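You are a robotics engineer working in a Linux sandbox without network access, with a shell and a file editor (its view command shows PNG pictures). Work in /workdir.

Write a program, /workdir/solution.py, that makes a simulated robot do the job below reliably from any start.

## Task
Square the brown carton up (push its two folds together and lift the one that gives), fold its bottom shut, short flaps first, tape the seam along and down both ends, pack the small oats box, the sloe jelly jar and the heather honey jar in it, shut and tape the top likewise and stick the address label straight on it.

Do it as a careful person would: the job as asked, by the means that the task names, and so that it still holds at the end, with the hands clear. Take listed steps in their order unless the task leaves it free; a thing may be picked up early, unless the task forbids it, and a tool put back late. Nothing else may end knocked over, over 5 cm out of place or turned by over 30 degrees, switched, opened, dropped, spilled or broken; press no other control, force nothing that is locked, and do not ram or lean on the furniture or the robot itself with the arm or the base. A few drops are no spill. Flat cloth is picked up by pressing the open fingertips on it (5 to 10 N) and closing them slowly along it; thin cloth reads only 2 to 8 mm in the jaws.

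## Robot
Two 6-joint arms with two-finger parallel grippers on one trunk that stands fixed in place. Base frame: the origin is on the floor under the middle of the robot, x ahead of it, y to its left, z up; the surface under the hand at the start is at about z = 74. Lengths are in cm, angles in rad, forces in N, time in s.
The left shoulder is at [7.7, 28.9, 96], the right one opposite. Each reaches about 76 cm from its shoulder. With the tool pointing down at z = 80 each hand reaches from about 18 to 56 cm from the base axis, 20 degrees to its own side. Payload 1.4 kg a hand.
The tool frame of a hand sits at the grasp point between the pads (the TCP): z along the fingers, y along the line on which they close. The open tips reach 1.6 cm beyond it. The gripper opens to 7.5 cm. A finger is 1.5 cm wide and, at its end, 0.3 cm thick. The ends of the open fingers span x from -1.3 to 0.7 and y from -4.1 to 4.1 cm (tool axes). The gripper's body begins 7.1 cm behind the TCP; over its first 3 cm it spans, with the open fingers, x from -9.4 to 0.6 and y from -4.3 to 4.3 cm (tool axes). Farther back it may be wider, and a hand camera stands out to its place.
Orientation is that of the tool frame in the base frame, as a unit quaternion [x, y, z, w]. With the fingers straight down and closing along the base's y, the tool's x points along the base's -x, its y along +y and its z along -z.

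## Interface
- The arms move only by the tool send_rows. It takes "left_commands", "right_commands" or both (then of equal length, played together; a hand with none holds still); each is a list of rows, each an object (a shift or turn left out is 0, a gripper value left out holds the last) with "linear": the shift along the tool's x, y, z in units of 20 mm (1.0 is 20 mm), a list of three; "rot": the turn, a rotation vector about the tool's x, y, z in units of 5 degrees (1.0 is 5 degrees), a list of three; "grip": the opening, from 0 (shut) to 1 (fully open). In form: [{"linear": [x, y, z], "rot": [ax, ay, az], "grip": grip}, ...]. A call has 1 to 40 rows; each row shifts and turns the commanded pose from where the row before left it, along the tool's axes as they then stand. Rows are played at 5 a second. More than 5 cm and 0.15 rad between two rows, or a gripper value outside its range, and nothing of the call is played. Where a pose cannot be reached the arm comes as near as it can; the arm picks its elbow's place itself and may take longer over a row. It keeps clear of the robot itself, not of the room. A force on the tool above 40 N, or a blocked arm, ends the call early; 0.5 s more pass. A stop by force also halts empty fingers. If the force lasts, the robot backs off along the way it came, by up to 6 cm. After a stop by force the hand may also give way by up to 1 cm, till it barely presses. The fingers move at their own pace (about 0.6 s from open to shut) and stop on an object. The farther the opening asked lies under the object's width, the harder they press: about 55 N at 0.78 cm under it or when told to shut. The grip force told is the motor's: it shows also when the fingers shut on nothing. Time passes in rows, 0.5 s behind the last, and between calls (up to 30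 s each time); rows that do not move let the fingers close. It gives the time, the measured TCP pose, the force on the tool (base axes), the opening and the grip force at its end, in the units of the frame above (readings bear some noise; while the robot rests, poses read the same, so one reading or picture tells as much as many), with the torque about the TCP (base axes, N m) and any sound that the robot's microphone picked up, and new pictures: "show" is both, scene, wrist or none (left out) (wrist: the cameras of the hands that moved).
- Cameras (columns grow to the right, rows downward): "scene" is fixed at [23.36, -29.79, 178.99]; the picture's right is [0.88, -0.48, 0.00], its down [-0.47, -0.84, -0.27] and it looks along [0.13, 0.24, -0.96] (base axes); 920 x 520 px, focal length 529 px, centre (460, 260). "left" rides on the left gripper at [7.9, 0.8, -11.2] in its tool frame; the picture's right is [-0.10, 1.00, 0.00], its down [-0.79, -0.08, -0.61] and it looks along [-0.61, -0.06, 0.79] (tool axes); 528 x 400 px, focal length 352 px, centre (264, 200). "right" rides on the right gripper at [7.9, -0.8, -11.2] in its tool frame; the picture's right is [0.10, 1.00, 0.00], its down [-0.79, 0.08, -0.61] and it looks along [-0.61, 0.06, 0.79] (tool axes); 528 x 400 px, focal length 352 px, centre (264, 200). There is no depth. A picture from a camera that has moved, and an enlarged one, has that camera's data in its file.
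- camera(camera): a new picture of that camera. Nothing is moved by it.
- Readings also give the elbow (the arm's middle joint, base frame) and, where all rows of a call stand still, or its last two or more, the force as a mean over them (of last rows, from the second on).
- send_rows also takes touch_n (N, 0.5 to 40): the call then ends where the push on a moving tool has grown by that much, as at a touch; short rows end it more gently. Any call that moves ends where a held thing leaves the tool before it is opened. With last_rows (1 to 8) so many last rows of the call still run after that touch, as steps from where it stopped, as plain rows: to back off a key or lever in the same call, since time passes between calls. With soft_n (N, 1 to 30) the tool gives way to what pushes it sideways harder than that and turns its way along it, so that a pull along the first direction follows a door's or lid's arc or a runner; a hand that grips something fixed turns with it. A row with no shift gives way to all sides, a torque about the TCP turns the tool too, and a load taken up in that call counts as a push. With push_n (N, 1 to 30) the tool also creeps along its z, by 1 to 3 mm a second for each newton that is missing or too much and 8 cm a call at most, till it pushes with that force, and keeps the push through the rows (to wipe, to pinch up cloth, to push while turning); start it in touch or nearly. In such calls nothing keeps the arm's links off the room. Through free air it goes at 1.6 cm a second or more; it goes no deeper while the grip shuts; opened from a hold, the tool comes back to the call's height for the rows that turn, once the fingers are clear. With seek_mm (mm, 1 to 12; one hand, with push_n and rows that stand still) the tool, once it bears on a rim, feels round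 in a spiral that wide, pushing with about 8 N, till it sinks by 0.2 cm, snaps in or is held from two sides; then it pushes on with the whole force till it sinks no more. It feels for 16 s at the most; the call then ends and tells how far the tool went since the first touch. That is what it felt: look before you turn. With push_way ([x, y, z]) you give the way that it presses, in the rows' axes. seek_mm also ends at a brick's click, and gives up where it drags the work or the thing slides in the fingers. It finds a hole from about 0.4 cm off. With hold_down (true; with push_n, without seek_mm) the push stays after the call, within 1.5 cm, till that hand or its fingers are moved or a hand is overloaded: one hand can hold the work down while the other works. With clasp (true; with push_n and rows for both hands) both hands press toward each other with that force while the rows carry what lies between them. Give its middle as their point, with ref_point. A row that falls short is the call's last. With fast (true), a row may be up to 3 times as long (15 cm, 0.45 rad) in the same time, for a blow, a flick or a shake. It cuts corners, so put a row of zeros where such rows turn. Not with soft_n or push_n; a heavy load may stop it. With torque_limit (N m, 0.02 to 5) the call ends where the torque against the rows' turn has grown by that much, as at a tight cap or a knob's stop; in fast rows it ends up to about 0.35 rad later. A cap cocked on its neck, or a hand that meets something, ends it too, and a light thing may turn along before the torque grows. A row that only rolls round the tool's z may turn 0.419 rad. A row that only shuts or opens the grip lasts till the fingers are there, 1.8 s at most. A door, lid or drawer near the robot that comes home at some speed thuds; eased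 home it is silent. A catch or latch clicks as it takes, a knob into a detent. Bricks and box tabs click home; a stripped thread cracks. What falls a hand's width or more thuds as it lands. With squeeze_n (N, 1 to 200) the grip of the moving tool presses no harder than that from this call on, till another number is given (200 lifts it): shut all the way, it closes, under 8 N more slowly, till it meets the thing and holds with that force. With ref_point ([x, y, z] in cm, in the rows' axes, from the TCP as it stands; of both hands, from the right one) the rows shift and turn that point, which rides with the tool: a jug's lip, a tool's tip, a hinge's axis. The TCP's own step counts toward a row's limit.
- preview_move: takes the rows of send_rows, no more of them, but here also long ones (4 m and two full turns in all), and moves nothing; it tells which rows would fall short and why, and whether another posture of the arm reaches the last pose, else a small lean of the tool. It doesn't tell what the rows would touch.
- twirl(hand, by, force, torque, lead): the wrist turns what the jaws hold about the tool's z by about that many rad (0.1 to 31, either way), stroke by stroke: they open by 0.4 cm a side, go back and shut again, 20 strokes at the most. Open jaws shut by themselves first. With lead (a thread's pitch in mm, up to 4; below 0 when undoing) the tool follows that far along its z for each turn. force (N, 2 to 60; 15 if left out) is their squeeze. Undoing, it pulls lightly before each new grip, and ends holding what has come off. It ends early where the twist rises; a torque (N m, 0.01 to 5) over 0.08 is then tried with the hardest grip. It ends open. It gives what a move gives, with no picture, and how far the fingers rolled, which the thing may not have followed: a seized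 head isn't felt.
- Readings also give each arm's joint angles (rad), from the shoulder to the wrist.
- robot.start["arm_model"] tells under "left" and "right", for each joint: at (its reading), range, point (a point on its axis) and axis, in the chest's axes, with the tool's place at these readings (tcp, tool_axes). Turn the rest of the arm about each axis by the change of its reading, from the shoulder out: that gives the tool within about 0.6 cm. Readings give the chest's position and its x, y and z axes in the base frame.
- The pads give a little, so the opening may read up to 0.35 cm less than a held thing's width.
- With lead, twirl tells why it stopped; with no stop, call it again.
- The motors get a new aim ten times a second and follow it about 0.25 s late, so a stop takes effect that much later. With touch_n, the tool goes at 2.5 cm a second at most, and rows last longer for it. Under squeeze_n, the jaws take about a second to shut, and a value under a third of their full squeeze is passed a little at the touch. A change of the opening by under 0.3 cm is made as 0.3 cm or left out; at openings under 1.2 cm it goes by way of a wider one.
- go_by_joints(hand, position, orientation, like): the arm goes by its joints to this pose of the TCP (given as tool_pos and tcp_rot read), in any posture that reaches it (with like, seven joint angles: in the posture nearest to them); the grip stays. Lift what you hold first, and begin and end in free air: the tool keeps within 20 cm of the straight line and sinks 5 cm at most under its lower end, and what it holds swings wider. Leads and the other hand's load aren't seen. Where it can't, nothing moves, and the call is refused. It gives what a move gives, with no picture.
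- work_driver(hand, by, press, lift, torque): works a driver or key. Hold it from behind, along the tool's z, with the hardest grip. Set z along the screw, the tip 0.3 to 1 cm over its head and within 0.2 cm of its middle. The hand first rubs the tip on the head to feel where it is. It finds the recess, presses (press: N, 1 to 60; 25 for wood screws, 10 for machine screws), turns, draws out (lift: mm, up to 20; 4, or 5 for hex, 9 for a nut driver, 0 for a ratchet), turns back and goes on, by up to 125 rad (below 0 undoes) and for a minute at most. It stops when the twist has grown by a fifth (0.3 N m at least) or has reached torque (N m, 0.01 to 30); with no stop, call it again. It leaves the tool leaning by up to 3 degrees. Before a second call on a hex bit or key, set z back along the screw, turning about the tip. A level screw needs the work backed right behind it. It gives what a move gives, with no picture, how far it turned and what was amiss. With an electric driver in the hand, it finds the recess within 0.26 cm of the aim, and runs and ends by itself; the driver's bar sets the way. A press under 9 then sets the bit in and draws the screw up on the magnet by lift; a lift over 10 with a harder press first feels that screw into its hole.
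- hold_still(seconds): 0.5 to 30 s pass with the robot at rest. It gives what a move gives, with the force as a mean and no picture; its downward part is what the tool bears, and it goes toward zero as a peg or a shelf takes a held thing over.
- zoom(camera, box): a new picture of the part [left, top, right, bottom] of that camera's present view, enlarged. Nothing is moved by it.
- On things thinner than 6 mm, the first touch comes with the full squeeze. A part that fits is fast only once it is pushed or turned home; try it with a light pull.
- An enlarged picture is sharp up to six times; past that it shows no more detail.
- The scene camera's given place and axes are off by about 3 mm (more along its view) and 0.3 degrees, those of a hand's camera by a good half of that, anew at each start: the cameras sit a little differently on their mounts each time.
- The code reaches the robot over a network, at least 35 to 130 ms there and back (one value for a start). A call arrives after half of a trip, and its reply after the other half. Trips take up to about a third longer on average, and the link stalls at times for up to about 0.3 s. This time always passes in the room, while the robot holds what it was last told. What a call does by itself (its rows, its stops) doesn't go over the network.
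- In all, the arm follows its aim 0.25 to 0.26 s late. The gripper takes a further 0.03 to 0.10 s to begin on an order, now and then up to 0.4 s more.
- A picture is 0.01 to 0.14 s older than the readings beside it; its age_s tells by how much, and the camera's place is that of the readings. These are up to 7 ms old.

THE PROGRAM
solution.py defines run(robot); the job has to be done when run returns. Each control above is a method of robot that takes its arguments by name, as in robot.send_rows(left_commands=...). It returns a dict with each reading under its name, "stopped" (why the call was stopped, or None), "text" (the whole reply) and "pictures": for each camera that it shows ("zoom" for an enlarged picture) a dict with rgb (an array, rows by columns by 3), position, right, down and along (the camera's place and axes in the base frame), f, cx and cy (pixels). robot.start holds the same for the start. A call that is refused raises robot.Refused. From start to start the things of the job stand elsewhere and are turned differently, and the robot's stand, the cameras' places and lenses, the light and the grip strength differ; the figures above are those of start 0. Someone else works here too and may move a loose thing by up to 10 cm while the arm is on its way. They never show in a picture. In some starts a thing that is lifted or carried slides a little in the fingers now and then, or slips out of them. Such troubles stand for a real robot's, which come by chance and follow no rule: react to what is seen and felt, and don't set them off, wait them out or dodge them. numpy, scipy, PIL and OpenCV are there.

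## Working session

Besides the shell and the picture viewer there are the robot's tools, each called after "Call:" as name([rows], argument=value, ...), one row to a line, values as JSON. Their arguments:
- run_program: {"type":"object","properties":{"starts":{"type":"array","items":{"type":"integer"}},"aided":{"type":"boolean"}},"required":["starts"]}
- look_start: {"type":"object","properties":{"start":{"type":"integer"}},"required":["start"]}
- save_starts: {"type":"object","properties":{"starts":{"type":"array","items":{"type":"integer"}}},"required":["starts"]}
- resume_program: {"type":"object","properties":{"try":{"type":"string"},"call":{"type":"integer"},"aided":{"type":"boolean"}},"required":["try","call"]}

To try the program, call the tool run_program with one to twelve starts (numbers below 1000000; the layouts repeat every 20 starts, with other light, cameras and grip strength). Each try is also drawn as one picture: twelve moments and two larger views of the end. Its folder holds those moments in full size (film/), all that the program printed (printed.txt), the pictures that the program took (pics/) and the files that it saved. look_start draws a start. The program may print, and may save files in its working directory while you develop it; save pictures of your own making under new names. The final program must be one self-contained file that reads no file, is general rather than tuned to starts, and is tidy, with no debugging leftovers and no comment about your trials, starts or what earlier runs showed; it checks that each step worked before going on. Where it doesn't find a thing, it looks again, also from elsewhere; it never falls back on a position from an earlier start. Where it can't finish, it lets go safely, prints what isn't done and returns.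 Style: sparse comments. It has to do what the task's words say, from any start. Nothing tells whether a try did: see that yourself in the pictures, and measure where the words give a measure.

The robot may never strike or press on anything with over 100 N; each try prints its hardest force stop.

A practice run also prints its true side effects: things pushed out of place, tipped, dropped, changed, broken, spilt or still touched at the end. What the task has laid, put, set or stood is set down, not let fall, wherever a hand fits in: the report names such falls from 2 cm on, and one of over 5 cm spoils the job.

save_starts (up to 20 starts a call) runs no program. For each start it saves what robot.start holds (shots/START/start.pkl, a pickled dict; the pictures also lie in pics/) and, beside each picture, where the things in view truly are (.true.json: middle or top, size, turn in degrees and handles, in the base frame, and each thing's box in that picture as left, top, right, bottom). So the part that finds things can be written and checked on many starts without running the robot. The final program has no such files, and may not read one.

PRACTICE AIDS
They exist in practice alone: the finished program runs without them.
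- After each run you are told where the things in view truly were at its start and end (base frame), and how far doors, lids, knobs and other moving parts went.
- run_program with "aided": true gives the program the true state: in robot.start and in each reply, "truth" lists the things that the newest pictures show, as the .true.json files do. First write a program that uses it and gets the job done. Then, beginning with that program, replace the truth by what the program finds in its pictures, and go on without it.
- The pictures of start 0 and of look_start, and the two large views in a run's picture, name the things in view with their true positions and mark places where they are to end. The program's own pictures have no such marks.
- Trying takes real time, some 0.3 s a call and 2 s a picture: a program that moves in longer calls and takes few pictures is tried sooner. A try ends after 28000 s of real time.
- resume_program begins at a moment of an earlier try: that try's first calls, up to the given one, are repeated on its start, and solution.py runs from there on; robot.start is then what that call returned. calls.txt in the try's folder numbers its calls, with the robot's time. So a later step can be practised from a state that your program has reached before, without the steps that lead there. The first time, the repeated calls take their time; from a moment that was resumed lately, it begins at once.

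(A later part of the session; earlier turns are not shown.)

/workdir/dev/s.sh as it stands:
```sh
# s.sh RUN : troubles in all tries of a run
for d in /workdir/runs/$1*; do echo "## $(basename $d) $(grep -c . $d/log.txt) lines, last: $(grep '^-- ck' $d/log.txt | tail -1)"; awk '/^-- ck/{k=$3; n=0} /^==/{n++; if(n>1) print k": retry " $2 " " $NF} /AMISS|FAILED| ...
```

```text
truly, at the start (base frame, cm): brown carton middle [26.2, -29.3, 74.2], turned -81.0 degrees; small oats box middle [33.4, -0.5, 75.8], turned -38.0 degrees; brown carton inside top [21.8, -30.1, 81.8], turned -81.0 degrees; sloe jelly jar middle [21.3, 6.8, 77.1], turned -121.0 degrees; heather honey jar middle [33.5, 17.6, 77.1], turned -169.0 degrees; address label middle [51.1, 2.1, 81.5], turned -78.0 degrees; brown carton left wall middle [25.7, -25.9, 74.8], turned to 2.0 degrees (shut 90.0, open 0.0); brown carton left top flap middle [34.0, -24.5, 74.8], turned to 0.0 degrees (shut 90.0, open 0.0); brown carton front top flap middle [35.0, -27.9, 74.2], turned to 0.0 degrees (shut 90.0, open 0.0); brown carton left bottom flap middle [17.3, -27.2, 74.8], turned to 0.0 degrees (shut 90.0, open 0.0); brown carton front bottom flap middle [17.5, -30.8, 74.2], turned to 0.0 degrees (shut 90.0, open 0.0); brown carton back wall middle [28.7, -44.1, 75.1], turned to 178.0 degrees (shut 90.0, open 0.0); brown carton back top flap middle [37.4, -42.7, 75.1], turned to 0.0 degrees (shut 90.0, open 0.0); brown carton back bottom flap middle [19.9, -45.6, 75.1], turned to 0.0 degrees (shut 90.0, open 0.0); label feeder middle [53.6, 2.6, 77.7], turned -78.0 degrees; carton leaflet middle [63.5, -31.6, 87.3], turned -90.0 degrees
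truly, at the end (base frame, cm): brown carton middle [46.2, -20.6, 79.2], turned -78.0 degrees; address label middle [36.0, -22.3, 84.5], turned -168.0 degrees; brown carton right top flap middle [40.2, -29.7, 83.9], turned to 90.5 degrees (shut 90.0, open 0.0); brown carton right wall middle [41.2, -33.4, 79.2], turned to 88.2 degrees (shut 90.0, open 0.0); brown carton back top flap middle [35.0, -23.5, 84.3], turned to 90.3 degrees (shut 90.0, open 0.0); brown carton back wall middle [31.3, -24.3, 79.2], turned to 91.8 degrees (shut 90.0, open 0.0); brown carton front top flap middle [42.5, -21.4, 84.3], turned to 90.2 degrees (shut 90.0, open 0.0); brown carton left top flap middle [37.3, -15.3, 83.9], turned to 89.9 degrees (shut 90.0, open 0.0); red tape gun middle [39.7, -65.2, 76.9], turned 16.0 degrees; brown carton left wall middle [36.4, -11.6, 79.2], turned to 88.2 degrees (shut 90.0, open 0.0); carton leaflet middle [67.2, -31.0, 87.3], turned -89.0 degrees; label feeder middle [53.6, 2.6, 77.7], turned -78.0 degrees
truly, parts that move: brown carton left wall turns from 90 (shut) to 0 (open) degrees: 2 at the start, 2 to 135 on the way, 88.2 at the end; brown carton left top flap turns from 90 (shut) to 0 (open) degrees: 0 at the start, -49.9 to 111.9 on the way, 89.9 at the end; brown carton front top flap turns from 90 (shut) to 0 (open) degrees: 0 at the start, -20.1 to 90.3 on the way, 90.2 at the end; brown carton left bottom flap turns from 90 (shut) to 0 (open) degrees: 0 at the start, -1.1 to 172 on the way, 89.7 at the end; brown carton front bottom flap turns from 90 (shut) to 0 (open) degrees: 0 at the start, -1.8 to 90.4 on the way, 90.1 at the end; brown carton back wall turns from 90 (shut) to 0 (open) degrees: 178 at the start, 45 to 178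 on the way, 91.8 at the end; brown carton back top flap turns from 90 (shut) to 0 (open) degrees: 0 at the start, -24.7 to 90.3 on the way, 90.3 at the end; brown carton back bottom flap turns from 90 (shut) to 0 (open) degrees: 0 at the start, -10 to 90.4 on the way, 90 at the end
reached 20

start 107: the program ran to its end; ended at 986 s after 669 calls; force stops 0; side effects: none; picture: runs/143_start107/film.png
truly, at the start (base frame, cm): small oats box middle [46.3, 27.3, 75.8], turned 80.0 degrees; brown carton inside top [34.1, -15.2, 81.8], turned -110.0 degrees; sloe jelly jar middle [28.2, 15.1, 77.1], turned -118.0 degrees; heather honey jar middle [23.0, 27.1, 77.1], turned 69.0 degrees; address label middle [45.1, 9.6, 81.5], turned -124.0 degrees; brown carton left bottom flap middle [31.5, -10.5, 74.8], turned to 0.0 degrees (shut 90.0, open 0.0); brown carton front bottom flap middle [29.9, -13.7, 74.2], turned to 0.0 degrees (shut 90.0, open 0.0); brown carton left wall middle [39.5, -13.4, 74.8], turned to 2.0 degrees (shut 90.0, open 0.0); brown carton back bottom flap middle [24.8, -27.8, 75.1], turned to 0.0 degrees (shut 90.0, open 0.0); brown carton back wall middle [33.2, -30.8, 75.1], turned to 178.0 degrees (shut 90.0, open 0.0); brown carton left top flap middle [47.5, -16.3, 74.8], turned to 0.0 degrees (shut 90.0, open 0.0); brown carton front top flap middle [46.6, -19.7, 74.2], turned to 0.0 degrees (shut 90.0, open 0.0); brown carton back top flap middle [41.6, -33.8, 75.1], turned to 0.0 degrees (shut 90.0, open 0.0); label feeder middle [47.3, 8.1, 77.7], turned -124.0 degrees
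truly, at the end (base frame, cm): brown carton middle [46.7, -11.5, 79.2], turned -80.0 degrees; address label middle [36.2, -13.6, 84.5], turned -170.0 degrees; brown carton right top flap middle [40.5, -20.4, 83.8], turned to 91.1 degrees (shut 90.0, open 0.0); brown carton right wall middle [41.3, -24.2, 79.2], turned to 88.1 degrees (shut 90.0, open 0.0); brown carton back top flap middle [35.5, -14.1, 84.3], turned to 90.3 degrees (shut 90.0, open 0.0); brown carton back wall middle [31.7, -14.8, 79.2], turned to 91.9 degrees (shut 90.0, open 0.0); brown carton right bottom flap middle [40.5, -20.4, 74.5], turned to 89.7 degrees (shut 90.0, open 0.0); red tape gun middle [43.7, -52.9, 76.9], turned 25.0 degrees; brown carton left top flap middle [38.0, -5.9, 83.9], turned to 90.0 degrees (shut 90.0, open 0.0); brown carton front top flap middle [43.0, -12.2, 84.3], turned to 90.3 degrees (shut 90.0, open 0.0); brown carton left wall middle [37.2, -2.2, 79.2], turned to 88.1 degrees (shut 90.0, open 0.0); label feeder middle [47.3, 8.1, 77.7], turned -124.0 degrees
truly, parts that move: brown carton left bottom flap turns from 90 (shut) to 0 (open) degrees: 0 at the start, 0 to 165.4 on the way, 89.7 at the end; brown carton front bottom flap turns from 90 (shut) to 0 (open) degrees: 0 at the start, -1.6 to 90.3 on the way, 90 at the end; brown carton left wall turns from 90 (shut) to 0 (open) degrees: 2 at the start, 2 to 135 on the way, 88.1 at the end; brown carton back bottom flap turns from 90 (shut) to 0 (open) degrees: 0 at the start, -7.9 to 90.3 on the way, 90 at the end; brown carton back wall turns from 90 (shut) to 0 (open) degrees: 178 at the start, 45 to 178 on the way, 91.9 at the end; brown carton left top flap turns from 90 (shut) to 0 (open) degrees: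 0 at the start, -53.5 to 111.9 on the way, 90 at the end; brown carton front top flap turns from 90 (shut) to 0 (open) degrees: 0 at the start, -19.8 to 90.3 on the way, 90.3 at the end; brown carton back top flap turns from 90 (shut) to 0 (open) degrees: 0 at the start, -25.4 to 90.4 on the way, 90.3 at the end
reached 20

start 108: the program ran to its end; ended at 1270 s after 856 calls; force stops 0; side effects: none; picture: runs/143_start108/film.png
truly, at the start (base frame, cm): brown carton middle [42.9, -22.2, 74.2], turned -76.0 degrees; small oats box middle [49.9, -3.3, 75.8], turned 52.0 degrees; brown carton inside top [38.6, -23.3, 81.8], turned -76.0 degrees; sloe jelly jar middle [31.3, 8.4, 77.1], turned -130.0 degrees; heather honey jar middle [43.7, 8.4, 77.1], turned -165.0 degrees; address label middle [59.7, 12.2, 81.5], turned -55.0 degrees; brown carton left bottom flap middle [33.8, -20.9, 74.8], turned to 0.0 degrees (shut 90.0, open 0.0); brown carton front bottom flap middle [34.3, -24.4, 74.2], turned to 0.0 degrees (shut 90.0, open 0.0); brown carton left wall middle [42.0, -18.8, 74.8], turned to 2.0 degrees (shut 90.0, open 0.0); brown carton back bottom flap middle [38.0, -38.9, 75.1], turned to 0.0 degrees (shut 90.0, open 0.0); brown carton left top flap middle [50.2, -16.7, 74.8], turned to 0.0 degrees (shut 90.0, open 0.0); brown carton back wall middle [46.6, -36.7, 75.1], turned to 178.0 degrees (shut 90.0, open 0.0); brown carton front top flap middle [51.5, -20.0, 74.2], turned to 0.0 degrees (shut 90.0, open 0.0); brown carton back top flap middle [55.2, -34.5, 75.1], turned to 0.0 degrees (shut 90.0, open 0.0)
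truly, at the end (base frame, cm): brown carton middle [49.0, -20.1, 79.2], turned -79.0 degrees; address label middle [39.8, -22.2, 84.5], turned -159.0 degrees; brown carton left wall middle [39.4, -10.9, 79.2], turned to 87.7 degrees (shut 90.0, open 0.0); brown carton left top flap middle [40.3, -14.6, 83.9], turned to 89.9 degrees (shut 90.0, open 0.0); brown carton back wall middle [34.1, -23.7, 79.2], turned to 92.3 degrees (shut 90.0, open 0.0); brown carton back top flap middle [37.8, -22.9, 84.3], turned to 90.2 degrees (shut 90.0, open 0.0); brown carton right top flap middle [42.9, -29.1, 83.9], turned to 91.0 degrees (shut 90.0, open 0.0); brown carton right wall middle [43.7, -32.8, 79.2], turned to 87.7 degrees (shut 90.0, open 0.0); brown carton front top flap middle [45.3, -20.8, 84.3], turned to 90.2 degrees (shut 90.0, open 0.0); label feeder middle [61.9, 13.7, 77.7], turned -55.0 degrees
truly, parts that move: brown carton left bottom flap turns from 90 (shut) to 0 (open) degrees: 0 at the start, -0.3 to 172 on the way, 89.7 at the end; brown carton front bottom flap turns from 90 (shut) to 0 (open) degrees: 0 at the start, -21.1 to 90.7 on the way, 90 at the end; brown carton left wall turns from 90 (shut) to 0 (open) degrees: 2 at the start, 2 to 135 on the way, 87.7 at the end; brown carton back bottom flap turns from 90 (shut) to 0 (open) degrees: 0 at the start, -19 to 90.4 on the way, 90 at the end; brown carton left top flap turns from 90 (shut) to 0 (open) degrees: 0 at the start, -54 to 112.5 on the way, 89.9 at the end; brown carton back wall turns from 90 (shut) to 0 (open) degrees: 178 at the start, 45 to 178 on the way, 92.3 at the end; brown carton front top flap turns from 90 (shut) to 0 (open) degrees: 0 at the start, -19.3 to 90.3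 on the way, 90.2 at the end; brown carton back top flap turns from 90 (shut) to 0 (open) degrees: 0 at the start, -19.8 to 90.3 on the way, 90.2 at the end
reached 20

start 112: the program ran to its end; ended at 961 s after 678 calls; force stops 0; side effects: none; picture: runs/143_start112/film.png
truly, at the start (base frame, cm): brown carton middle [49.4, -14.4, 74.2], turned -58.0 degrees; small oats box middle [70.7, 4.4, 75.8], turned -80.0 degrees; brown carton inside top [45.6, -16.7, 81.8], turned -58.0 degrees; sloe jelly jar middle [41.1, 7.0, 77.1], turned 58.0 degrees; heather honey jar middle [41.6, 19.0, 77.1], turned 121.0 degrees; address label middle [55.5, 17.2, 81.5], turned -78.0 degrees; brown carton left bottom flap middle [40.4, -15.9, 74.8], turned to 0.0 degrees (shut 90.0, open 0.0); brown carton front bottom flap middle [41.9, -19.0, 74.2], turned to 0.0 degrees (shut 90.0, open 0.0); brown carton left wall middle [47.6, -11.4, 74.8], turned to 2.0 degrees (shut 90.0, open 0.0); brown carton back bottom flap middle [49.8, -31.8, 75.1], turned to 0.0 degrees (shut 90.0, open 0.0); brown carton left top flap middle [54.8, -6.9, 74.8], turned to 0.0 degrees (shut 90.0, open 0.0); brown carton front top flap middle [57.0, -9.7, 74.2], turned to 0.0 degrees (shut 90.0, open 0.0); brown carton back wall middle [57.3, -27.1, 75.1], turned to 178.0 degrees (shut 90.0, open 0.0)
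truly, at the end (base frame, cm): brown carton middle [31.9, -13.6, 86.2], turned -93.0 degrees; small oats box middle [48.1, 30.3, 75.8], turned 41.0 degrees; brown carton inside top [39.4, -14.1, 90.9], turned -93.0 degrees; sloe jelly jar middle [37.8, 32.6, 77.1], turned 88.0 degrees; heather honey jar middle [38.2, 22.5, 77.1], turned 116.0 degrees; address label middle [55.5, 17.2, 81.5], turned -78.0 degrees; brown carton right bottom flap middle [39.1, -21.8, 91.0], turned to 90.8 degrees (shut 90.0, open 0.0); brown carton right wall middle [38.8, -25.6, 86.4], turned to 87.4 degrees (shut 90.0, open 0.0); brown carton front bottom flap middle [35.5, -13.8, 91.4], turned to 90.3 degrees (shut 90.0, open 0.0); brown carton back bottom flap middle [43.2, -15.0, 91.6], turned to 90.3 degrees (shut 90.0, open 0.0); brown carton right top flap middle [39.1, -25.5, 77.9], turned to 0.5 degrees (shut 90.0, open 0.0); brown carton left bottom flap middle [39.7, -7.0, 91.1], turned to 90.2 degrees (shut 90.0, open 0.0); brown carton left wall middle [40.2, -3.2, 86.5], turned to 87.4 degrees (shut 90.0, open 0.0); brown carton back wall middle [47.1, -15.2, 86.7], turned to 92.6 degrees (shut 90.0, open 0.0); brown carton front top flap middle [32.2, -13.6, 77.3], turned to 0.8 degrees (shut 90.0, open 0.0); brown carton left top flap middle [40.4, -3.2, 78.0], turned to 0.1 degrees (shut 90.0, open 0.0)
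truly, parts that move: brown carton left bottom flap turns from 90 (shut) to 0 (open) degrees: 0 at the start, -1.1 to 163.1 on the way, 90.2 at the end; brown carton front bottom flap turns from 90 (shut) to 0 (open) degrees: 0 at the start, -2.2 to 90.4 on the way, 90.3 at the end; brown carton left wall turns from 90 (shut) to 0 (open) degrees: 2 at the start, 2 to 135 on the way, 87.4 at the end; brown carton back bottom flap turns from 90 (shut) to 0 (open) degrees: 0 at the start, -8.2 to 90.3 on the way, 90.3 at the end; brown carton left top flap turns from 90 (shut) to 0 (open) degrees: 0 at the start, -1.8 to 1.4 on the way, 0.1 at the end; brown carton front top flap turns from 90 (shut) to 0 (open) degrees: 0 at the start, -2.1 to 4.6 on the way, 0.8 at the end; brown carton back wall turns from 90 (shut) to 0 (open) degrees: 178 at the start, 45 to 178 on the way, 92.6 at the end; brown carton right bottom flap turns from 90 (shut) to 0 (open) degrees: -0 at the start, -1.4 to 172 on the way, 90.8 at the end
FAILED 6 fold and tape the bottom's long flaps it did not work

start 113: the program ran to its end; ended at 62 s after 45 calls; force stops 0; side effects: none; picture: runs/143_start113/film.png
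truly, at the start (base frame, cm): brown carton middle [39.5, -19.7, 74.2], turned -86.0 degrees; small oats box middle [33.7, 13.1, 75.8], turned -134.0 degrees; brown carton inside top [35.1, -20.0, 81.8], turned -86.0 degrees; sloe jelly jar middle [42.3, 0.0, 77.1], turned -162.0 degrees; heather honey jar middle [56.8, 4.0, 77.1], turned 83.0 degrees; address label middle [50.6, 17.5, 81.5], turned -91.0 degrees; brown carton left bottom flap middle [30.8, -16.8, 74.8], turned to 0.0 degrees (shut 90.0, open 0.0); brown carton left wall middle [39.3, -16.2, 74.8], turned to 2.0 degrees (shut 90.0, open 0.0); brown carton front bottom flap middle [30.7, -20.3, 74.2], turned to 0.0 degrees (shut 90.0, open 0.0); brown carton left top flap middle [47.8, -15.7, 74.8], turned to 0.0 degrees (shut 90.0, open 0.0); brown carton front top flap middle [48.4, -19.2, 74.2], turned to 0.0 degrees (shut 90.0, open 0.0); brown carton back bottom flap middle [31.6, -35.3, 75.1], turned to 0.0 degrees (shut 90.0, open 0.0); brown carton back wall middle [40.5, -34.7, 75.1], turned to 178.0 degrees (shut 90.0, open 0.0); brown carton right bottom flap middle [32.2, -38.7, 74.4], turned to -0.0 degrees (shut 90.0, open 0.0); brown carton right wall middle [40.7, -38.2, 74.4], turned to 2.0 degrees (shut 90.0, open 0.0); brown carton back top flap middle [49.3, -34.1, 75.1], turned to 0.0 degrees (shut 90.0, open 0.0)
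truly, at the end (base frame, cm): brown carton middle [39.5, -19.7, 74.2], turned -86.0 degrees; small oats box middle [33.7, 13.1, 75.8], turned -134.0 degrees; brown carton inside top [35.1, -20.0, 81.8], turned -86.0 degrees; sloe jelly jar middle [42.3, 0.0, 77.1], turned -162.0 degrees; heather honey jar middle [56.8, 4.0, 77.1], turned 83.0 degrees; address label middle [50.6, 17.5, 81.5], turned -91.0 degrees; brown carton back wall middle [40.5, -34.7, 75.1], turned to 178.0 degrees (shut 90.0, open 0.0); brown carton right wall middle [40.7, -38.2, 74.4], turned to 2.0 degrees (shut 90.0, open 0.0); brown carton back top flap middle [49.3, -34.1, 75.1], turned to 0.0 degrees (shut 90.0, open 0.0); brown carton back bottom flap middle [31.6, -35.3, 75.1], turned to 0.0 degrees (shut 90.0, open 0.0); brown carton right top flap middle [49.2, -37.7, 74.4], turned to -0.0 degrees (shut 90.0, open 0.0); brown carton right bottom flap middle [32.2, -38.7, 74.4], turned to -0.0 degrees (shut 90.0, open 0.0); brown carton front top flap middle [48.4, -19.2, 74.2], turned to 0.0 degrees (shut 90.0, open 0.0); brown carton left wall middle [39.3, -16.2, 74.8], turned to 2.0 degrees (shut 90.0, open 0.0); brown carton front bottom flap middle [30.7, -20.3, 74.2], turned to 0.0 degrees (shut 90.0, open 0.0); brown carton left top flap middle [47.8, -15.7, 74.8], turned to 0.0 degrees (shut 90.0, open 0.0)
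truly, parts that move: brown carton left bottom flap turns from 90 (shut) to 0 (open) degrees: 0 at the start, 0 to 0 on the way, 0 at the end; brown carton left wall turns from 90 (shut) to 0 (open) degrees: 2 at the start, 2 to 2 on the way, 2 at the end; brown carton front bottom flap turns from 90 (shut) to 0 (open) degrees: 0 at the start, 0 to 0 on the way, 0 at the end; brown carton left top flap turns from 90 (shut) to 0 (open) degrees: 0 at the start, 0 to 0 on the way, 0 at the end; brown carton front top flap turns from 90 (shut) to 0 (open) degrees: 0 at the start, 0 to 0 on the way, 0 at the end; brown carton back bottom flap turns from 90 (shut) to 0 (open) degrees: 0 at the start, 0 to 0 on the way, 0 at the end; brown carton back wall turns from 90 (shut) to 0 (open) degrees: 178 at the start, 178 to 178 on the way, 178 at the end; brown carton right bottom flap turns from 90 (shut) to 0 (open) degrees: -0 at the start, -0 to -0 on the way, -0 at the end
FAILED 1 make room the oats was not found again

start 115: the program ran to its end; ended at 275 s after 224 calls; force stops 0; side effects: none; picture: runs/143_start115/film.png
truly, at the start (base frame, cm): small oats box middle [51.7, 10.7, 75.8], turned -113.0 degrees; brown carton inside top [47.1, -26.7, 81.8], turned -74.0 degrees; sloe jelly jar middle [37.0, -4.3, 77.1], turned -154.0 degrees; heather honey jar middle [55.6, -8.4, 77.1], turned -164.0 degrees; address label middle [66.3, 4.3, 81.5], turned -84.0 degrees; brown carton left bottom flap middle [42.3, -24.4, 74.8], turned to 0.0 degrees (shut 90.0, open 0.0); brown carton front bottom flap middle [42.9, -27.9, 74.2], turned to 0.0 degrees (shut 90.0, open 0.0); brown carton left wall middle [50.5, -22.2, 74.8], turned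 to 2.0 degrees (shut 90.0, open 0.0); brown carton back bottom flap middle [46.9, -42.4, 75.1], turned to 0.0 degrees (shut 90.0, open 0.0); brown carton left top flap middle [58.7, -19.9, 74.8], turned to 0.0 degrees (shut 90.0, open 0.0); brown carton front top flap middle [60.0, -23.2, 74.2], turned to 0.0 degrees (shut 90.0, open 0.0); brown carton back wall middle [55.5, -40.0, 75.1], turned to 178.0 degrees (shut 90.0, open 0.0); brown carton back top flap middle [64.0, -37.6, 75.1], turned to 0.0 degrees (shut 90.0, open 0.0)
truly, at the end (base frame, cm): small oats box middle [51.8, 11.0, 75.8], turned -112.0 degrees; brown carton inside top [32.0, -5.3, 81.8], turned -93.0 degrees; sloe jelly jar middle [34.1, 20.1, 77.1], turned -98.0 degrees; heather honey jar middle [43.5, 17.7, 77.1], turned -134.0 degrees; address label middle [66.3, 4.3, 81.5], turned -84.0 degrees; brown carton right bottom flap middle [26.9, -23.4, 75.6], turned to -0.5 degrees (shut 90.0, open 0.0); brown carton back bottom flap middle [26.7, -19.7, 77.4], turned to 0.2 degrees (shut 90.0, open 0.0); brown carton right wall middle [35.4, -23.9, 75.6], turned to 10.9 degrees (shut 90.0, open 0.0); brown carton back wall middle [35.6, -20.2, 77.4], turned to 169.1 degrees (shut 90.0, open 0.0); brown carton right top flap middle [43.9, -24.4, 75.6], turned to -0.5 degrees (shut 90.0, open 0.0); brown carton back top flap middle [44.5, -20.7, 77.4], turned to 0.2 degrees (shut 90.0, open 0.0); brown carton left bottom flap middle [28.1, -1.4, 76.0], turned to 0.0 degrees (shut 90.0, open 0.0); brown carton front bottom flap middle [27.5, -5.0, 74.2], turned to 0.0 degrees (shut 90.0, open 0.0); brown carton left wall middle [36.6, -1.9, 76.0], turned to 10.9 degrees (shut 90.0, open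 0.0); red tape gun middle [48.2, -60.9, 76.9], turned 19.0 degrees; brown carton left top flap middle [45.1, -2.3, 76.0], turned to 0.0 degrees (shut 90.0, open 0.0)
truly, parts that move: brown carton left bottom flap turns from 90 (shut) to 0 (open) degrees: 0 at the start, 0 to 0 on the way, 0 at the end; brown carton front bottom flap turns from 90 (shut) to 0 (open) degrees: 0 at the start, 0 to 0.2 on the way, 0 at the end; brown carton left wall turns from 90 (shut) to 0 (open) degrees: 2 at the start, 2 to 55.1 on the way, 10.9 at the end; brown carton back bottom flap turns from 90 (shut) to 0 (open) degrees: 0 at the start, 0 to 0.2 on the way, 0.2 at the end; brown carton left top flap turns from 90 (shut) to 0 (open) degrees: 0 at the start, 0 to 0 on the way, 0 at the end; brown carton front top flap turns from 90 (shut) to 0 (open) degrees: 0 at the start, 0 to 0.5 on the way, 0.1 at the end; brown carton back wall turns from 90 (shut) to 0 (open) degrees: 178 at the start, 124.9 to 178 on the way, 169.1 at the end; brown carton back top flap turns from 90 (shut) to 0 (open) degrees: 0 at the start, 0 to 0.2 on the way, 0.2 at the end
FAILED 2 open the carton it did not work

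start 116: the program ran to its end; ended at 1245 s after 876 calls; force stops 0; side effects: none; picture: runs/143_start116/film.png
truly, at the start (base frame, cm): brown carton middle [49.9, -21.6, 74.2], turned -79.0 degrees; small oats box middle [58.2, -1.9, 75.8], turned 45.0 degrees; brown carton inside top [45.5, -22.4, 81.8], turned -79.0 degrees; sloe jelly jar middle [40.9, 16.3, 77.1], turned -86.0 degrees; heather honey jar middle [48.8, 9.4, 77.1], turned 41.0 degrees; address label middle [60.5, 15.1, 81.5], turned -83.0 degrees; brown carton left bottom flap middle [40.9, -19.8, 74.8], turned to 0.0 degrees (shut 90.0, open 0.0); brown carton front bottom flap middle [41.2, -23.3, 74.2], turned to 0.0 degrees (shut 90.0, open 0.0); brown carton left wall middle [49.2, -18.1, 74.8], turned to 2.0 degrees (shut 90.0, open 0.0); brown carton back bottom flap middle [44.1, -38.0, 75.1], turned to 0.0 degrees (shut 90.0, open 0.0); brown carton back wall middle [52.8, -36.3, 75.1], turned to 178.0 degrees (shut 90.0, open 0.0); brown carton left top flap middle [57.5, -16.5, 74.8], turned to 0.0 degrees (shut 90.0, open 0.0); brown carton front top flap middle [58.6, -19.9, 74.2], turned to 0.0 degrees (shut 90.0, open 0.0); brown carton back top flap middle [61.5, -34.6, 75.1], turned to 0.0 degrees (shut 90.0, open 0.0)
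truly, at the end (base frame, cm): brown carton middle [31.1, -9.1, 79.2], turned 81.0 degrees; small oats box middle [41.5, -11.1, 76.4], turned 85.0 degrees; brown carton inside top [38.7, -10.2, 74.8], turned 81.0 degrees; sloe jelly jar middle [35.9, -16.2, 77.8], turned -111.0 degrees; heather honey jar middle [35.4, -9.3, 77.4], turned 25.0 degrees; address label middle [60.5, 15.1, 81.5], turned -83.0 degrees; brown carton left top flap middle [37.5, -17.6, 85.7], turned to 61.7 degrees (shut 90.0, open 0.0); brown carton left wall middle [37.1, -21.0, 79.2], turned to 87.4 degrees (shut 90.0, open 0.0); brown carton front top flap middle [31.2, -9.1, 88.1], turned to 0.8 degrees (shut 90.0, open 0.0); brown carton left bottom flap middle [37.5, -17.2, 74.5], turned to 89.7 degrees (shut 90.0, open 0.0); brown carton right top flap middle [40.0, -2.6, 83.7], turned to 92.9 degrees (shut 90.0, open 0.0); brown carton back top flap middle [45.9, -10.7, 88.1], turned to 7.3 degrees (shut 90.0, open 0.0); brown carton right wall middle [40.5, 1.1, 79.2], turned to 87.4 degrees (shut 90.0, open 0.0); brown carton front bottom flap middle [34.9, -9.7, 74.2], turned to 90.0 degrees (shut 90.0, open 0.0); brown carton back wall middle [46.4, -10.8, 79.2], turned to 92.6 degrees (shut 90.0, open 0.0); brown carton back bottom flap middle [42.6, -10.2, 74.2], turned to 90.0 degrees (shut 90.0, open 0.0)
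truly, parts that move: brown carton left bottom flap turns from 90 (shut) to 0 (open) degrees: 0 at the start, -0.7 to 164.4 on the way, 89.7 at the end; brown carton front bottom flap turns from 90 (shut) to 0 (open) degrees: 0 at the start, -21.6 to 90.4 on the way, 90 at the end; brown carton left wall turns from 90 (shut) to 0 (open) degrees: 2 at the start, 2 to 135 on the way, 87.4 at the end; brown carton back bottom flap turns from 90 (shut) to 0 (open) degrees: 0 at the start, -14.5 to 90.4 on the way, 90 at the end; brown carton back wall turns from 90 (shut) to 0 (open) degrees: 178 at the start, 45 to 178 on the way, 92.6 at the end; brown carton left top flap turns from 90 (shut) to 0 (open) degrees: 0 at the start, -58.8 to 112.3 on the way, 61.7 at the end; brown carton front top flap turns from 90 (shut) to 0 (open) degrees: 0 at the start, -19.3 to 42.7 on the way, 0.8 at the end; brown carton back top flap turns from 90 (shut) to 0 (open) degrees: 0 at the start, -16.5 to 52.6 on the way, 7.3 at the end
FAILED 16 fold and tape the top's long flaps the front flap does not go down

start 117: the program ran to its end; ended at 1767 s after 1440 calls; force stops 0; side effects: none; picture: runs/143_start117/film.png
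truly, at the start (base frame, cm): small oats box middle [36.7, 12.1, 75.8], turned 164.0 degrees; brown carton inside top [37.3, -25.5, 81.8], turned -90.0 degrees; sloe jelly jar middle [53.6, -7.8, 77.1], turned 66.0 degrees; heather honey jar middle [40.0, 1.6, 77.1], turned -54.0 degrees; address label middle [52.8, 3.0, 81.5], turned -90.0 degrees; brown carton left bottom flap middle [33.3, -22.0, 74.8], turned to 0.0 degrees (shut 90.0, open 0.0); brown carton front bottom flap middle [32.9, -25.5, 74.2], turned to 0.0 degrees (shut 90.0, open 0.0); brown carton left wall middle [41.8, -22.0, 74.8], turned to 2.0 degrees (shut 90.0, open 0.0); brown carton back bottom flap middle [32.9, -40.5, 75.1], turned to 0.0 degrees (shut 90.0, open 0.0); brown carton back wall middle [41.8, -40.5, 75.1], turned to 178.0 degrees (shut 90.0, open 0.0); brown carton left top flap middle [50.3, -22.0, 74.8], turned to 0.0 degrees (shut 90.0, open 0.0); brown carton front top flap middle [50.7, -25.5, 74.2], turned to 0.0 degrees (shut 90.0, open 0.0); brown carton back top flap middle [50.7, -40.5, 75.1], turned to 0.0 degrees (shut 90.0, open 0.0); folded green t-shirt middle [41.6, 78.9, 77.1], turned -89.0 degrees
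truly, at the end (base frame, cm): brown carton middle [49.2, -14.2, 79.2], turned -102.0 degrees; address label middle [52.8, 3.1, 81.5], turned -90.0 degrees; brown carton right wall middle [39.3, -23.8, 79.3], turned to 87.4 degrees (shut 90.0, open 0.0); brown carton right top flap middle [40.0, -20.1, 83.8], turned to 92.5 degrees (shut 90.0, open 0.0); brown carton back top flap middle [37.8, -12.4, 84.4], turned to 89.6 degrees (shut 90.0, open 0.0); brown carton back wall middle [34.1, -11.6, 79.3], turned to 92.6 degrees (shut 90.0, open 0.0); brown carton front top flap middle [45.5, -13.4, 84.3], turned to 89.6 degrees (shut 90.0, open 0.0); brown carton back bottom flap middle [37.8, -12.4, 74.2], turned to 89.8 degrees (shut 90.0, open 0.0); brown carton left top flap middle [43.4, -5.7, 84.0], turned to 89.7 degrees (shut 90.0, open 0.0); brown carton left wall middle [44.0, -2.0, 79.3], turned to 87.4 degrees (shut 90.0, open 0.0); red tape gun middle [45.1, -64.2, 76.9], turned -9.0 degrees; label feeder middle [55.4, 3.1, 77.7], turned -90.0 degrees
truly, parts that move: brown carton left bottom flap turns from 90 (shut) to 0 (open) degrees: 0 at the start, -0.6 to 171 on the way, 89.7 at the end; brown carton front bottom flap turns from 90 (shut) to 0 (open) degrees: 0 at the start, -2 to 90.7 on the way, 90 at the end; brown carton left wall turns from 90 (shut) to 0 (open) degrees: 2 at the start, 2 to 135 on the way, 87.4 at the end; brown carton back bottom flap turns from 90 (shut) to 0 (open) degrees: 0 at the start, -7.6 to 90.3 on the way, 89.8 at the end; brown carton back wall turns from 90 (shut) to 0 (open) degrees: 178 at the start, 45 to 178 on the way, 92.6 at the end; brown carton left top flap turns from 90 (shut) to 0 (open) degrees: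 0 at the start, -57.8 to 112 on the way, 89.7 at the end; brown carton front top flap turns from 90 (shut) to 0 (open) degrees: 0 at the start, -20.3 to 90.4 on the way, 89.6 at the end; brown carton back top flap turns from 90 (shut) to 0 (open) degrees: 0 at the start, -23 to 90.3 on the way, 89.6 at the end
FAILED 17 turn the carton round the carton does not turn

start 119: the program ran to its end; ended at 1063 s after 733 calls; force stops 0; side effects: none; picture: runs/143_start119/film.png
truly, at the start (base frame, cm): brown carton middle [53.1, -23.9, 74.2], turned -88.0 degrees; small oats box middle [54.9, -5.8, 75.8], turned -6.0 degrees; brown carton inside top [48.7, -24.1, 81.8], turned -88.0 degrees; sloe jelly jar middle [33.0, 0.1, 77.1], turned -14.0 degrees; heather honey jar middle [39.1, 9.5, 77.1], turned -95.0 degrees; address label middle [57.8, 8.0, 81.5], turned -90.0 degrees; brown carton left bottom flap middle [44.5, -20.8, 74.8], turned to 0.0 degrees (shut 90.0, open 0.0); brown carton front bottom flap middle [44.2, -24.3, 74.2], turned to 0.0 degrees (shut 90.0, open 0.0); brown carton left wall middle [53.0, -20.4, 74.8], turned to 2.0 degrees (shut 90.0, open 0.0); brown carton back bottom flap middle [44.8, -39.3, 75.1], turned to 0.0 degrees (shut 90.0, open 0.0); brown carton back wall middle [53.7, -38.9, 75.1], turned to 178.0 degrees (shut 90.0, open 0.0); brown carton left top flap middle [61.5, -20.1, 74.8], turned to 0.0 degrees (shut 90.0, open 0.0); brown carton front top flap middle [62.0, -23.6, 74.2], turned to 0.0 degrees (shut 90.0, open 0.0); brown carton back top flap middle [62.6, -38.6, 75.1], turned to 0.0 degrees (shut 90.0, open 0.0)
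truly, at the end (base frame, cm): brown carton middle [46.7, -12.3, 79.2], turned -82.0 degrees; address label middle [36.4, -14.0, 84.5], turned -173.0 degrees; brown carton right top flap middle [40.1, -20.7, 83.8], turned to 91.2 degrees (shut 90.0, open 0.0); brown carton right wall middle [40.7, -24.5, 79.2], turned to 89.4 degrees (shut 90.0, open 0.0); brown carton back top flap middle [35.3, -14.1, 84.3], turned to 89.6 degrees (shut 90.0, open 0.0); brown carton back wall middle [31.5, -14.6, 79.2], turned to 90.6 degrees (shut 90.0, open 0.0); brown carton left top flap middle [38.0, -6.1, 83.9], turned to 89.9 degrees (shut 90.0, open 0.0); brown carton front top flap middle [42.9, -12.8, 84.3], turned to 90.2 degrees (shut 90.0, open 0.0); brown carton left wall middle [37.5, -2.4, 79.2], turned to 89.4 degrees (shut 90.0, open 0.0); red tape gun middle [49.9, -64.0, 76.9], turned 15.0 degrees
truly, parts that move: brown carton left bottom flap turns from 90 (shut) to 0 (open) degrees: 0 at the start, -0.6 to 170.8 on the way, 89.7 at the end; brown carton front bottom flap turns from 90 (shut) to 0 (open) degrees: 0 at the start, -1.6 to 90.5 on the way, 90 at the end; brown carton left wall turns from 90 (shut) to 0 (open) degrees: 2 at the start, 2 to 135 on the way, 89.4 at the end; brown carton back bottom flap turns from 90 (shut) to 0 (open) degrees: 0 at the start, -9 to 90.5 on the way, 90 at the end; brown carton back wall turns from 90 (shut) to 0 (open) degrees: 178 at the start, 45 to 178 on the way, 90.6 at the end; brown carton left top flap turns from 90 (shut) to 0 (open) degrees: 0 at the start, -53.7 to 111.8 on the way, 89.9 at the end; brown carton front top flap turns from 90 (shut) to 0 (open) degrees: 0 at the start, -20.9 to 90.3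 on the way, 90.2 at the end; brown carton back top flap turns from 90 (shut) to 0 (open) degrees: 0 at the start, -25.2 to 90.3 on the way, 89.6 at the end
reached 20
```

```bash
cd /workdir/dev; ls; wc -l *.py | tail -50; N=8 W=140 ./s.sh 143
```

```text
a0.txt
a1.txt
b.sh
body.py
build.sh
cal.pkl
cal1.py
cal2.py
cal3.py
cal4.py
cal5.py
cal6.py
crop.py
dbg.py
e1.py
e10.py
e11.py
e12.py
e13.py
e14.py
e15.py
e16.py
e17.py
e18.py
e19.py
e2.py
e20.py
e21.py
e22.py
e23.py
e24.py
e25.py
e26.py
e27.py
e28.py
e29.py
e3.py
e30.py
e31.py
e32.py
e33.py
e4.py
e5.py
e6.py
e7.py
e8.py
e9.py
e_open.py
ed.py
gfit.py
job.py
kin.py
l.sh
lay.py
layouts.pkl
lint.py
m.sh
m_t1.py
main_dev.py
mk.py
mock.py
mont.py
o1.py
o2.py
o3.py
off.py
old10
p.sh
p1.py
probe2.pkl
pt2.py
ptools.py
rel.py
res.py
resume.py
rig.py
s.sh
s1.py
s2.py
s3.py
s4.py
s5.py
s6.py
s_carry.py
s_flaps.py
s_job.py
s_label.py
s_look.py
s_main.py
s_open.py
s_pack.py
s_tape.py
see.py
t1.py
t10.py
t2.py
t3.py
t4.py
t5.py
t6.py
t7.py
t8.py
t9.py
tools.py
v1.py
    28 gfit.py
   112 job.py
   134 kin.py
    22 lay.py
    41 lint.py
    12 m_t1.py
     4 main_dev.py
     9 mk.py
    44 mock.py
    15 mont.py
    23 o1.py
     5 o2.py
     5 o3.py
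    38 off.py
   132 p1.py
     8 pt2.py
    27 ptools.py
    17 rel.py
     5 res.py
     2 resume.py
   154 rig.py
    38 s1.py
    19 s2.py
    28 s3.py
    23 s4.py
     7 s5.py
    32 s6.py
   110 s_carry.py
   306 s_flaps.py
   216 s_job.py
   115 s_label.py
   263 s_look.py
    13 s_main.py
   207 s_open.py
   117 s_pack.py
   180 s_tape.py
   248 see.py
    19 t1.py
    10 t10.py
    19 t2.py
    11 t3.py
    11 t4.py
     6 t5.py
    14 t6.py
    20 t7.py
    25 t8.py
    26 t9.py
    24 tools.py
    16 v1.py
  4285 total
## 143_start101 243 lines, last: -- ck 14 call 466 real 986
2: retry open_up t113
6: ! tight way 1.2 ('left', 'stand:-0.2')
6: wide search 0.6445588 0.24904275859426236
7: ! tight way 1.1 ('left', 'stand:0.9') ('right', 'b(32,-21):2.7')
7: ! tight way 0.3 ('left', 'stand:1.3') ('right', 'other:1.6')
12: ! tight way 0.5 ('left', 'reach:1.5')
13: ! tight way 0.5 ('left', 'reach:1.5')
14: ! tight way 0.5 ('left', 'reach:1.2')
## 143_start102 356 lines, last: -- ck 19 call 685 real 1406
1: ! stop 61.0 stopped in row 5 (left hand): the held thing left the tool; the commanded pose is now the measured one []
1: AMISS stopped in row 5 (left hand): the held thing left the tool; the commanded pose is now the measured o
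1: retry prepare t68
12: ! tight way 0.1 ('left', 'reach:1.3')
13: ! tight way 0.7 ('left', 'reach:1.3')
14: ! tight way 0.7 ('left', 'reach:1.2')
16: ! tight way 1.2 ('left', 'stand:-0.1')
16: AMISS a long flap is not down
## 143_start103 412 lines, last: -- ck 19 call 797 real 1628
1: ! tight way 0.1 ('left', 'reach:1.1')
2: retry open_up t167
2: retry open_up t186
2: retry open_up t204
2: retry open_up t246
2: retry open_up t265
2: retry open_up t283
7: ! tight way 0.5 ('left', 'reach:1.1') ('right', 'b(40,-16):2.3')
## 143_start105 349 lines, last: -- ck 19 call 667 real 1540
4: ! tight way 0.8 ('left', 'stand:4.4') ('right', 'b(39,-25):2.0')
6: ! tight way 0.8 ('left', 'b(29,-16):0.8')
12: ! tight way 0.2 ('left', 'reach:1.8')
13: ! stop 652.2 stopped in row 5 (left hand): the held thing left the tool; the commanded pose is now the measured one []
13: AMISS stopped in row 5 (left hand): the held thing left the tool; the commanded pose is now the measured o
13: retry pack t658
13: ! tight way 0.2 ('left', 'reach:1.8')
14: ! tight way 0.2 ('left', 'reach:1.7')
## 143_start107 329 lines, last: -- ck 19 call 630 real 1380
2: ! tight way 0.0 ('left', 'b(46,8):0.1') ('right', 'self:3.8')
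10: ! tight way 0.9 ('left', 'stand:1.1') ('right', 'b(44,-23):2.5')
12: ! tight way 0.4 ('left', 'reach:1.3')
13: ! tight way 0.2 ('left', 'b(26,-10):0.3')
13: ! tight way 0.7 ('left', 'reach:1.3')
14: ! tight way 0.7 ('left', 'reach:1.3')
## 143_start108 402 lines, last: -- ck 19 call 805 real 1799
1: ! tight way 0.2 ('left', 'reach:1.8')
3: ! tight way 0.2 ('right', 'self:1.7')
5: retry shut_short t325
6: AMISS the back flap does not go down
6: retry shut_long t422
6: wide search 0.4019608 0.1746877316503897
6: ! tight way 0.1 ('right', 'j5:1.4')
6: ! tight way 0.7 ('right', 'reach:1.2')
## 143_start112 330 lines, last: -- ck 6 call 249 real 437
1: retry prepare t94
1: retry prepare t108
1: ! tight way 0.3 ('left', 'b(54,17):1.7')
6: ! stop 339.7 out of reach ["right hand out of reach, approached as far as the arm can: row 1 (row 1: the arm can't take that pose from th
6: wide search 0.335922 0.19476598190325373
6: AMISS the carton is not where or as it should be
6: retry shut_long t366
6: wide search 0.44777203 0.15576602777744553
## 143_start113 11 lines, last: -- ck 1 call 28 real 66
1:FAILED the oats was not found again
## 143_start115 112 lines, last: -- ck 2 call 71 real 123
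2: retry open_up t130
2: retry open_up t148
2: retry open_up t166
2: retry open_up t183
2: retry open_up t201
2: retry open_up t240
2: retry open_up t257
2:FAILED it did not work
## 143_start116 434 lines, last: -- ck 16 call 684 real 1407
1: retry prepare t94
1: ! stop 111.3 stopped in row 1 (left hand): the held thing left the tool; the commanded pose is now the measured one []
1: AMISS stopped in row 1 (left hand): the held thing left the tool; the commanded pose is now the measured o
1: retry prepare t117
5: ! tight way 0.7 ('right', 'other:1.3')
6: ! stop 435.9 stopped in row 7 (right hand): the held thing left the tool; the commanded pose is now the measured one []
6: AMISS stopped in row 7 (right hand): the held thing left the tool; the commanded pose is now the measured 
6: retry shut_long t447
## 143_start117 607 lines, last: -- ck 17 call 652 real 1425
1: ! tight way 0.5 ('left', 'b(55,3):1.2')
6: ! tight way 0.3 ('left', 'stand:1.7')
6: ! stop 305.0 out of reach ["right hand out of reach, approached as far as the arm can: row 1 (row 1: the arm can't take that pose from th
6: ! stop 341.9 stopped in row 4 (right hand): the held thing left the tool; the commanded pose is now the measured one []
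6: AMISS stopped in row 4 (right hand): the held thing left the tool; the commanded pose is now the measured 
6: retry shut_long t351
9: ! tight way 0.7 ('left', 'b(34,-12):0.6') ('right', 'b(39,-19):2.4')
12: ! tight way 0.1 ('left', 'b(31,4):-0.4')
## 143_start119 353 lines, last: -- ck 19 call 694 real 1449
12: ! tight way 0.0 ('left', 'reach:2.0')
13: ! tight way 0.5 ('left', 'reach:1.5')
14: ! tight way 0.5 ('left', 'reach:1.5')
14: ! tight way 0.0 ('left', 'reach:1.5')
16: AMISS a long flap is not down
16: retry shut_long t787
16: AMISS a long flap is not down
16: retry shut_long t802
```

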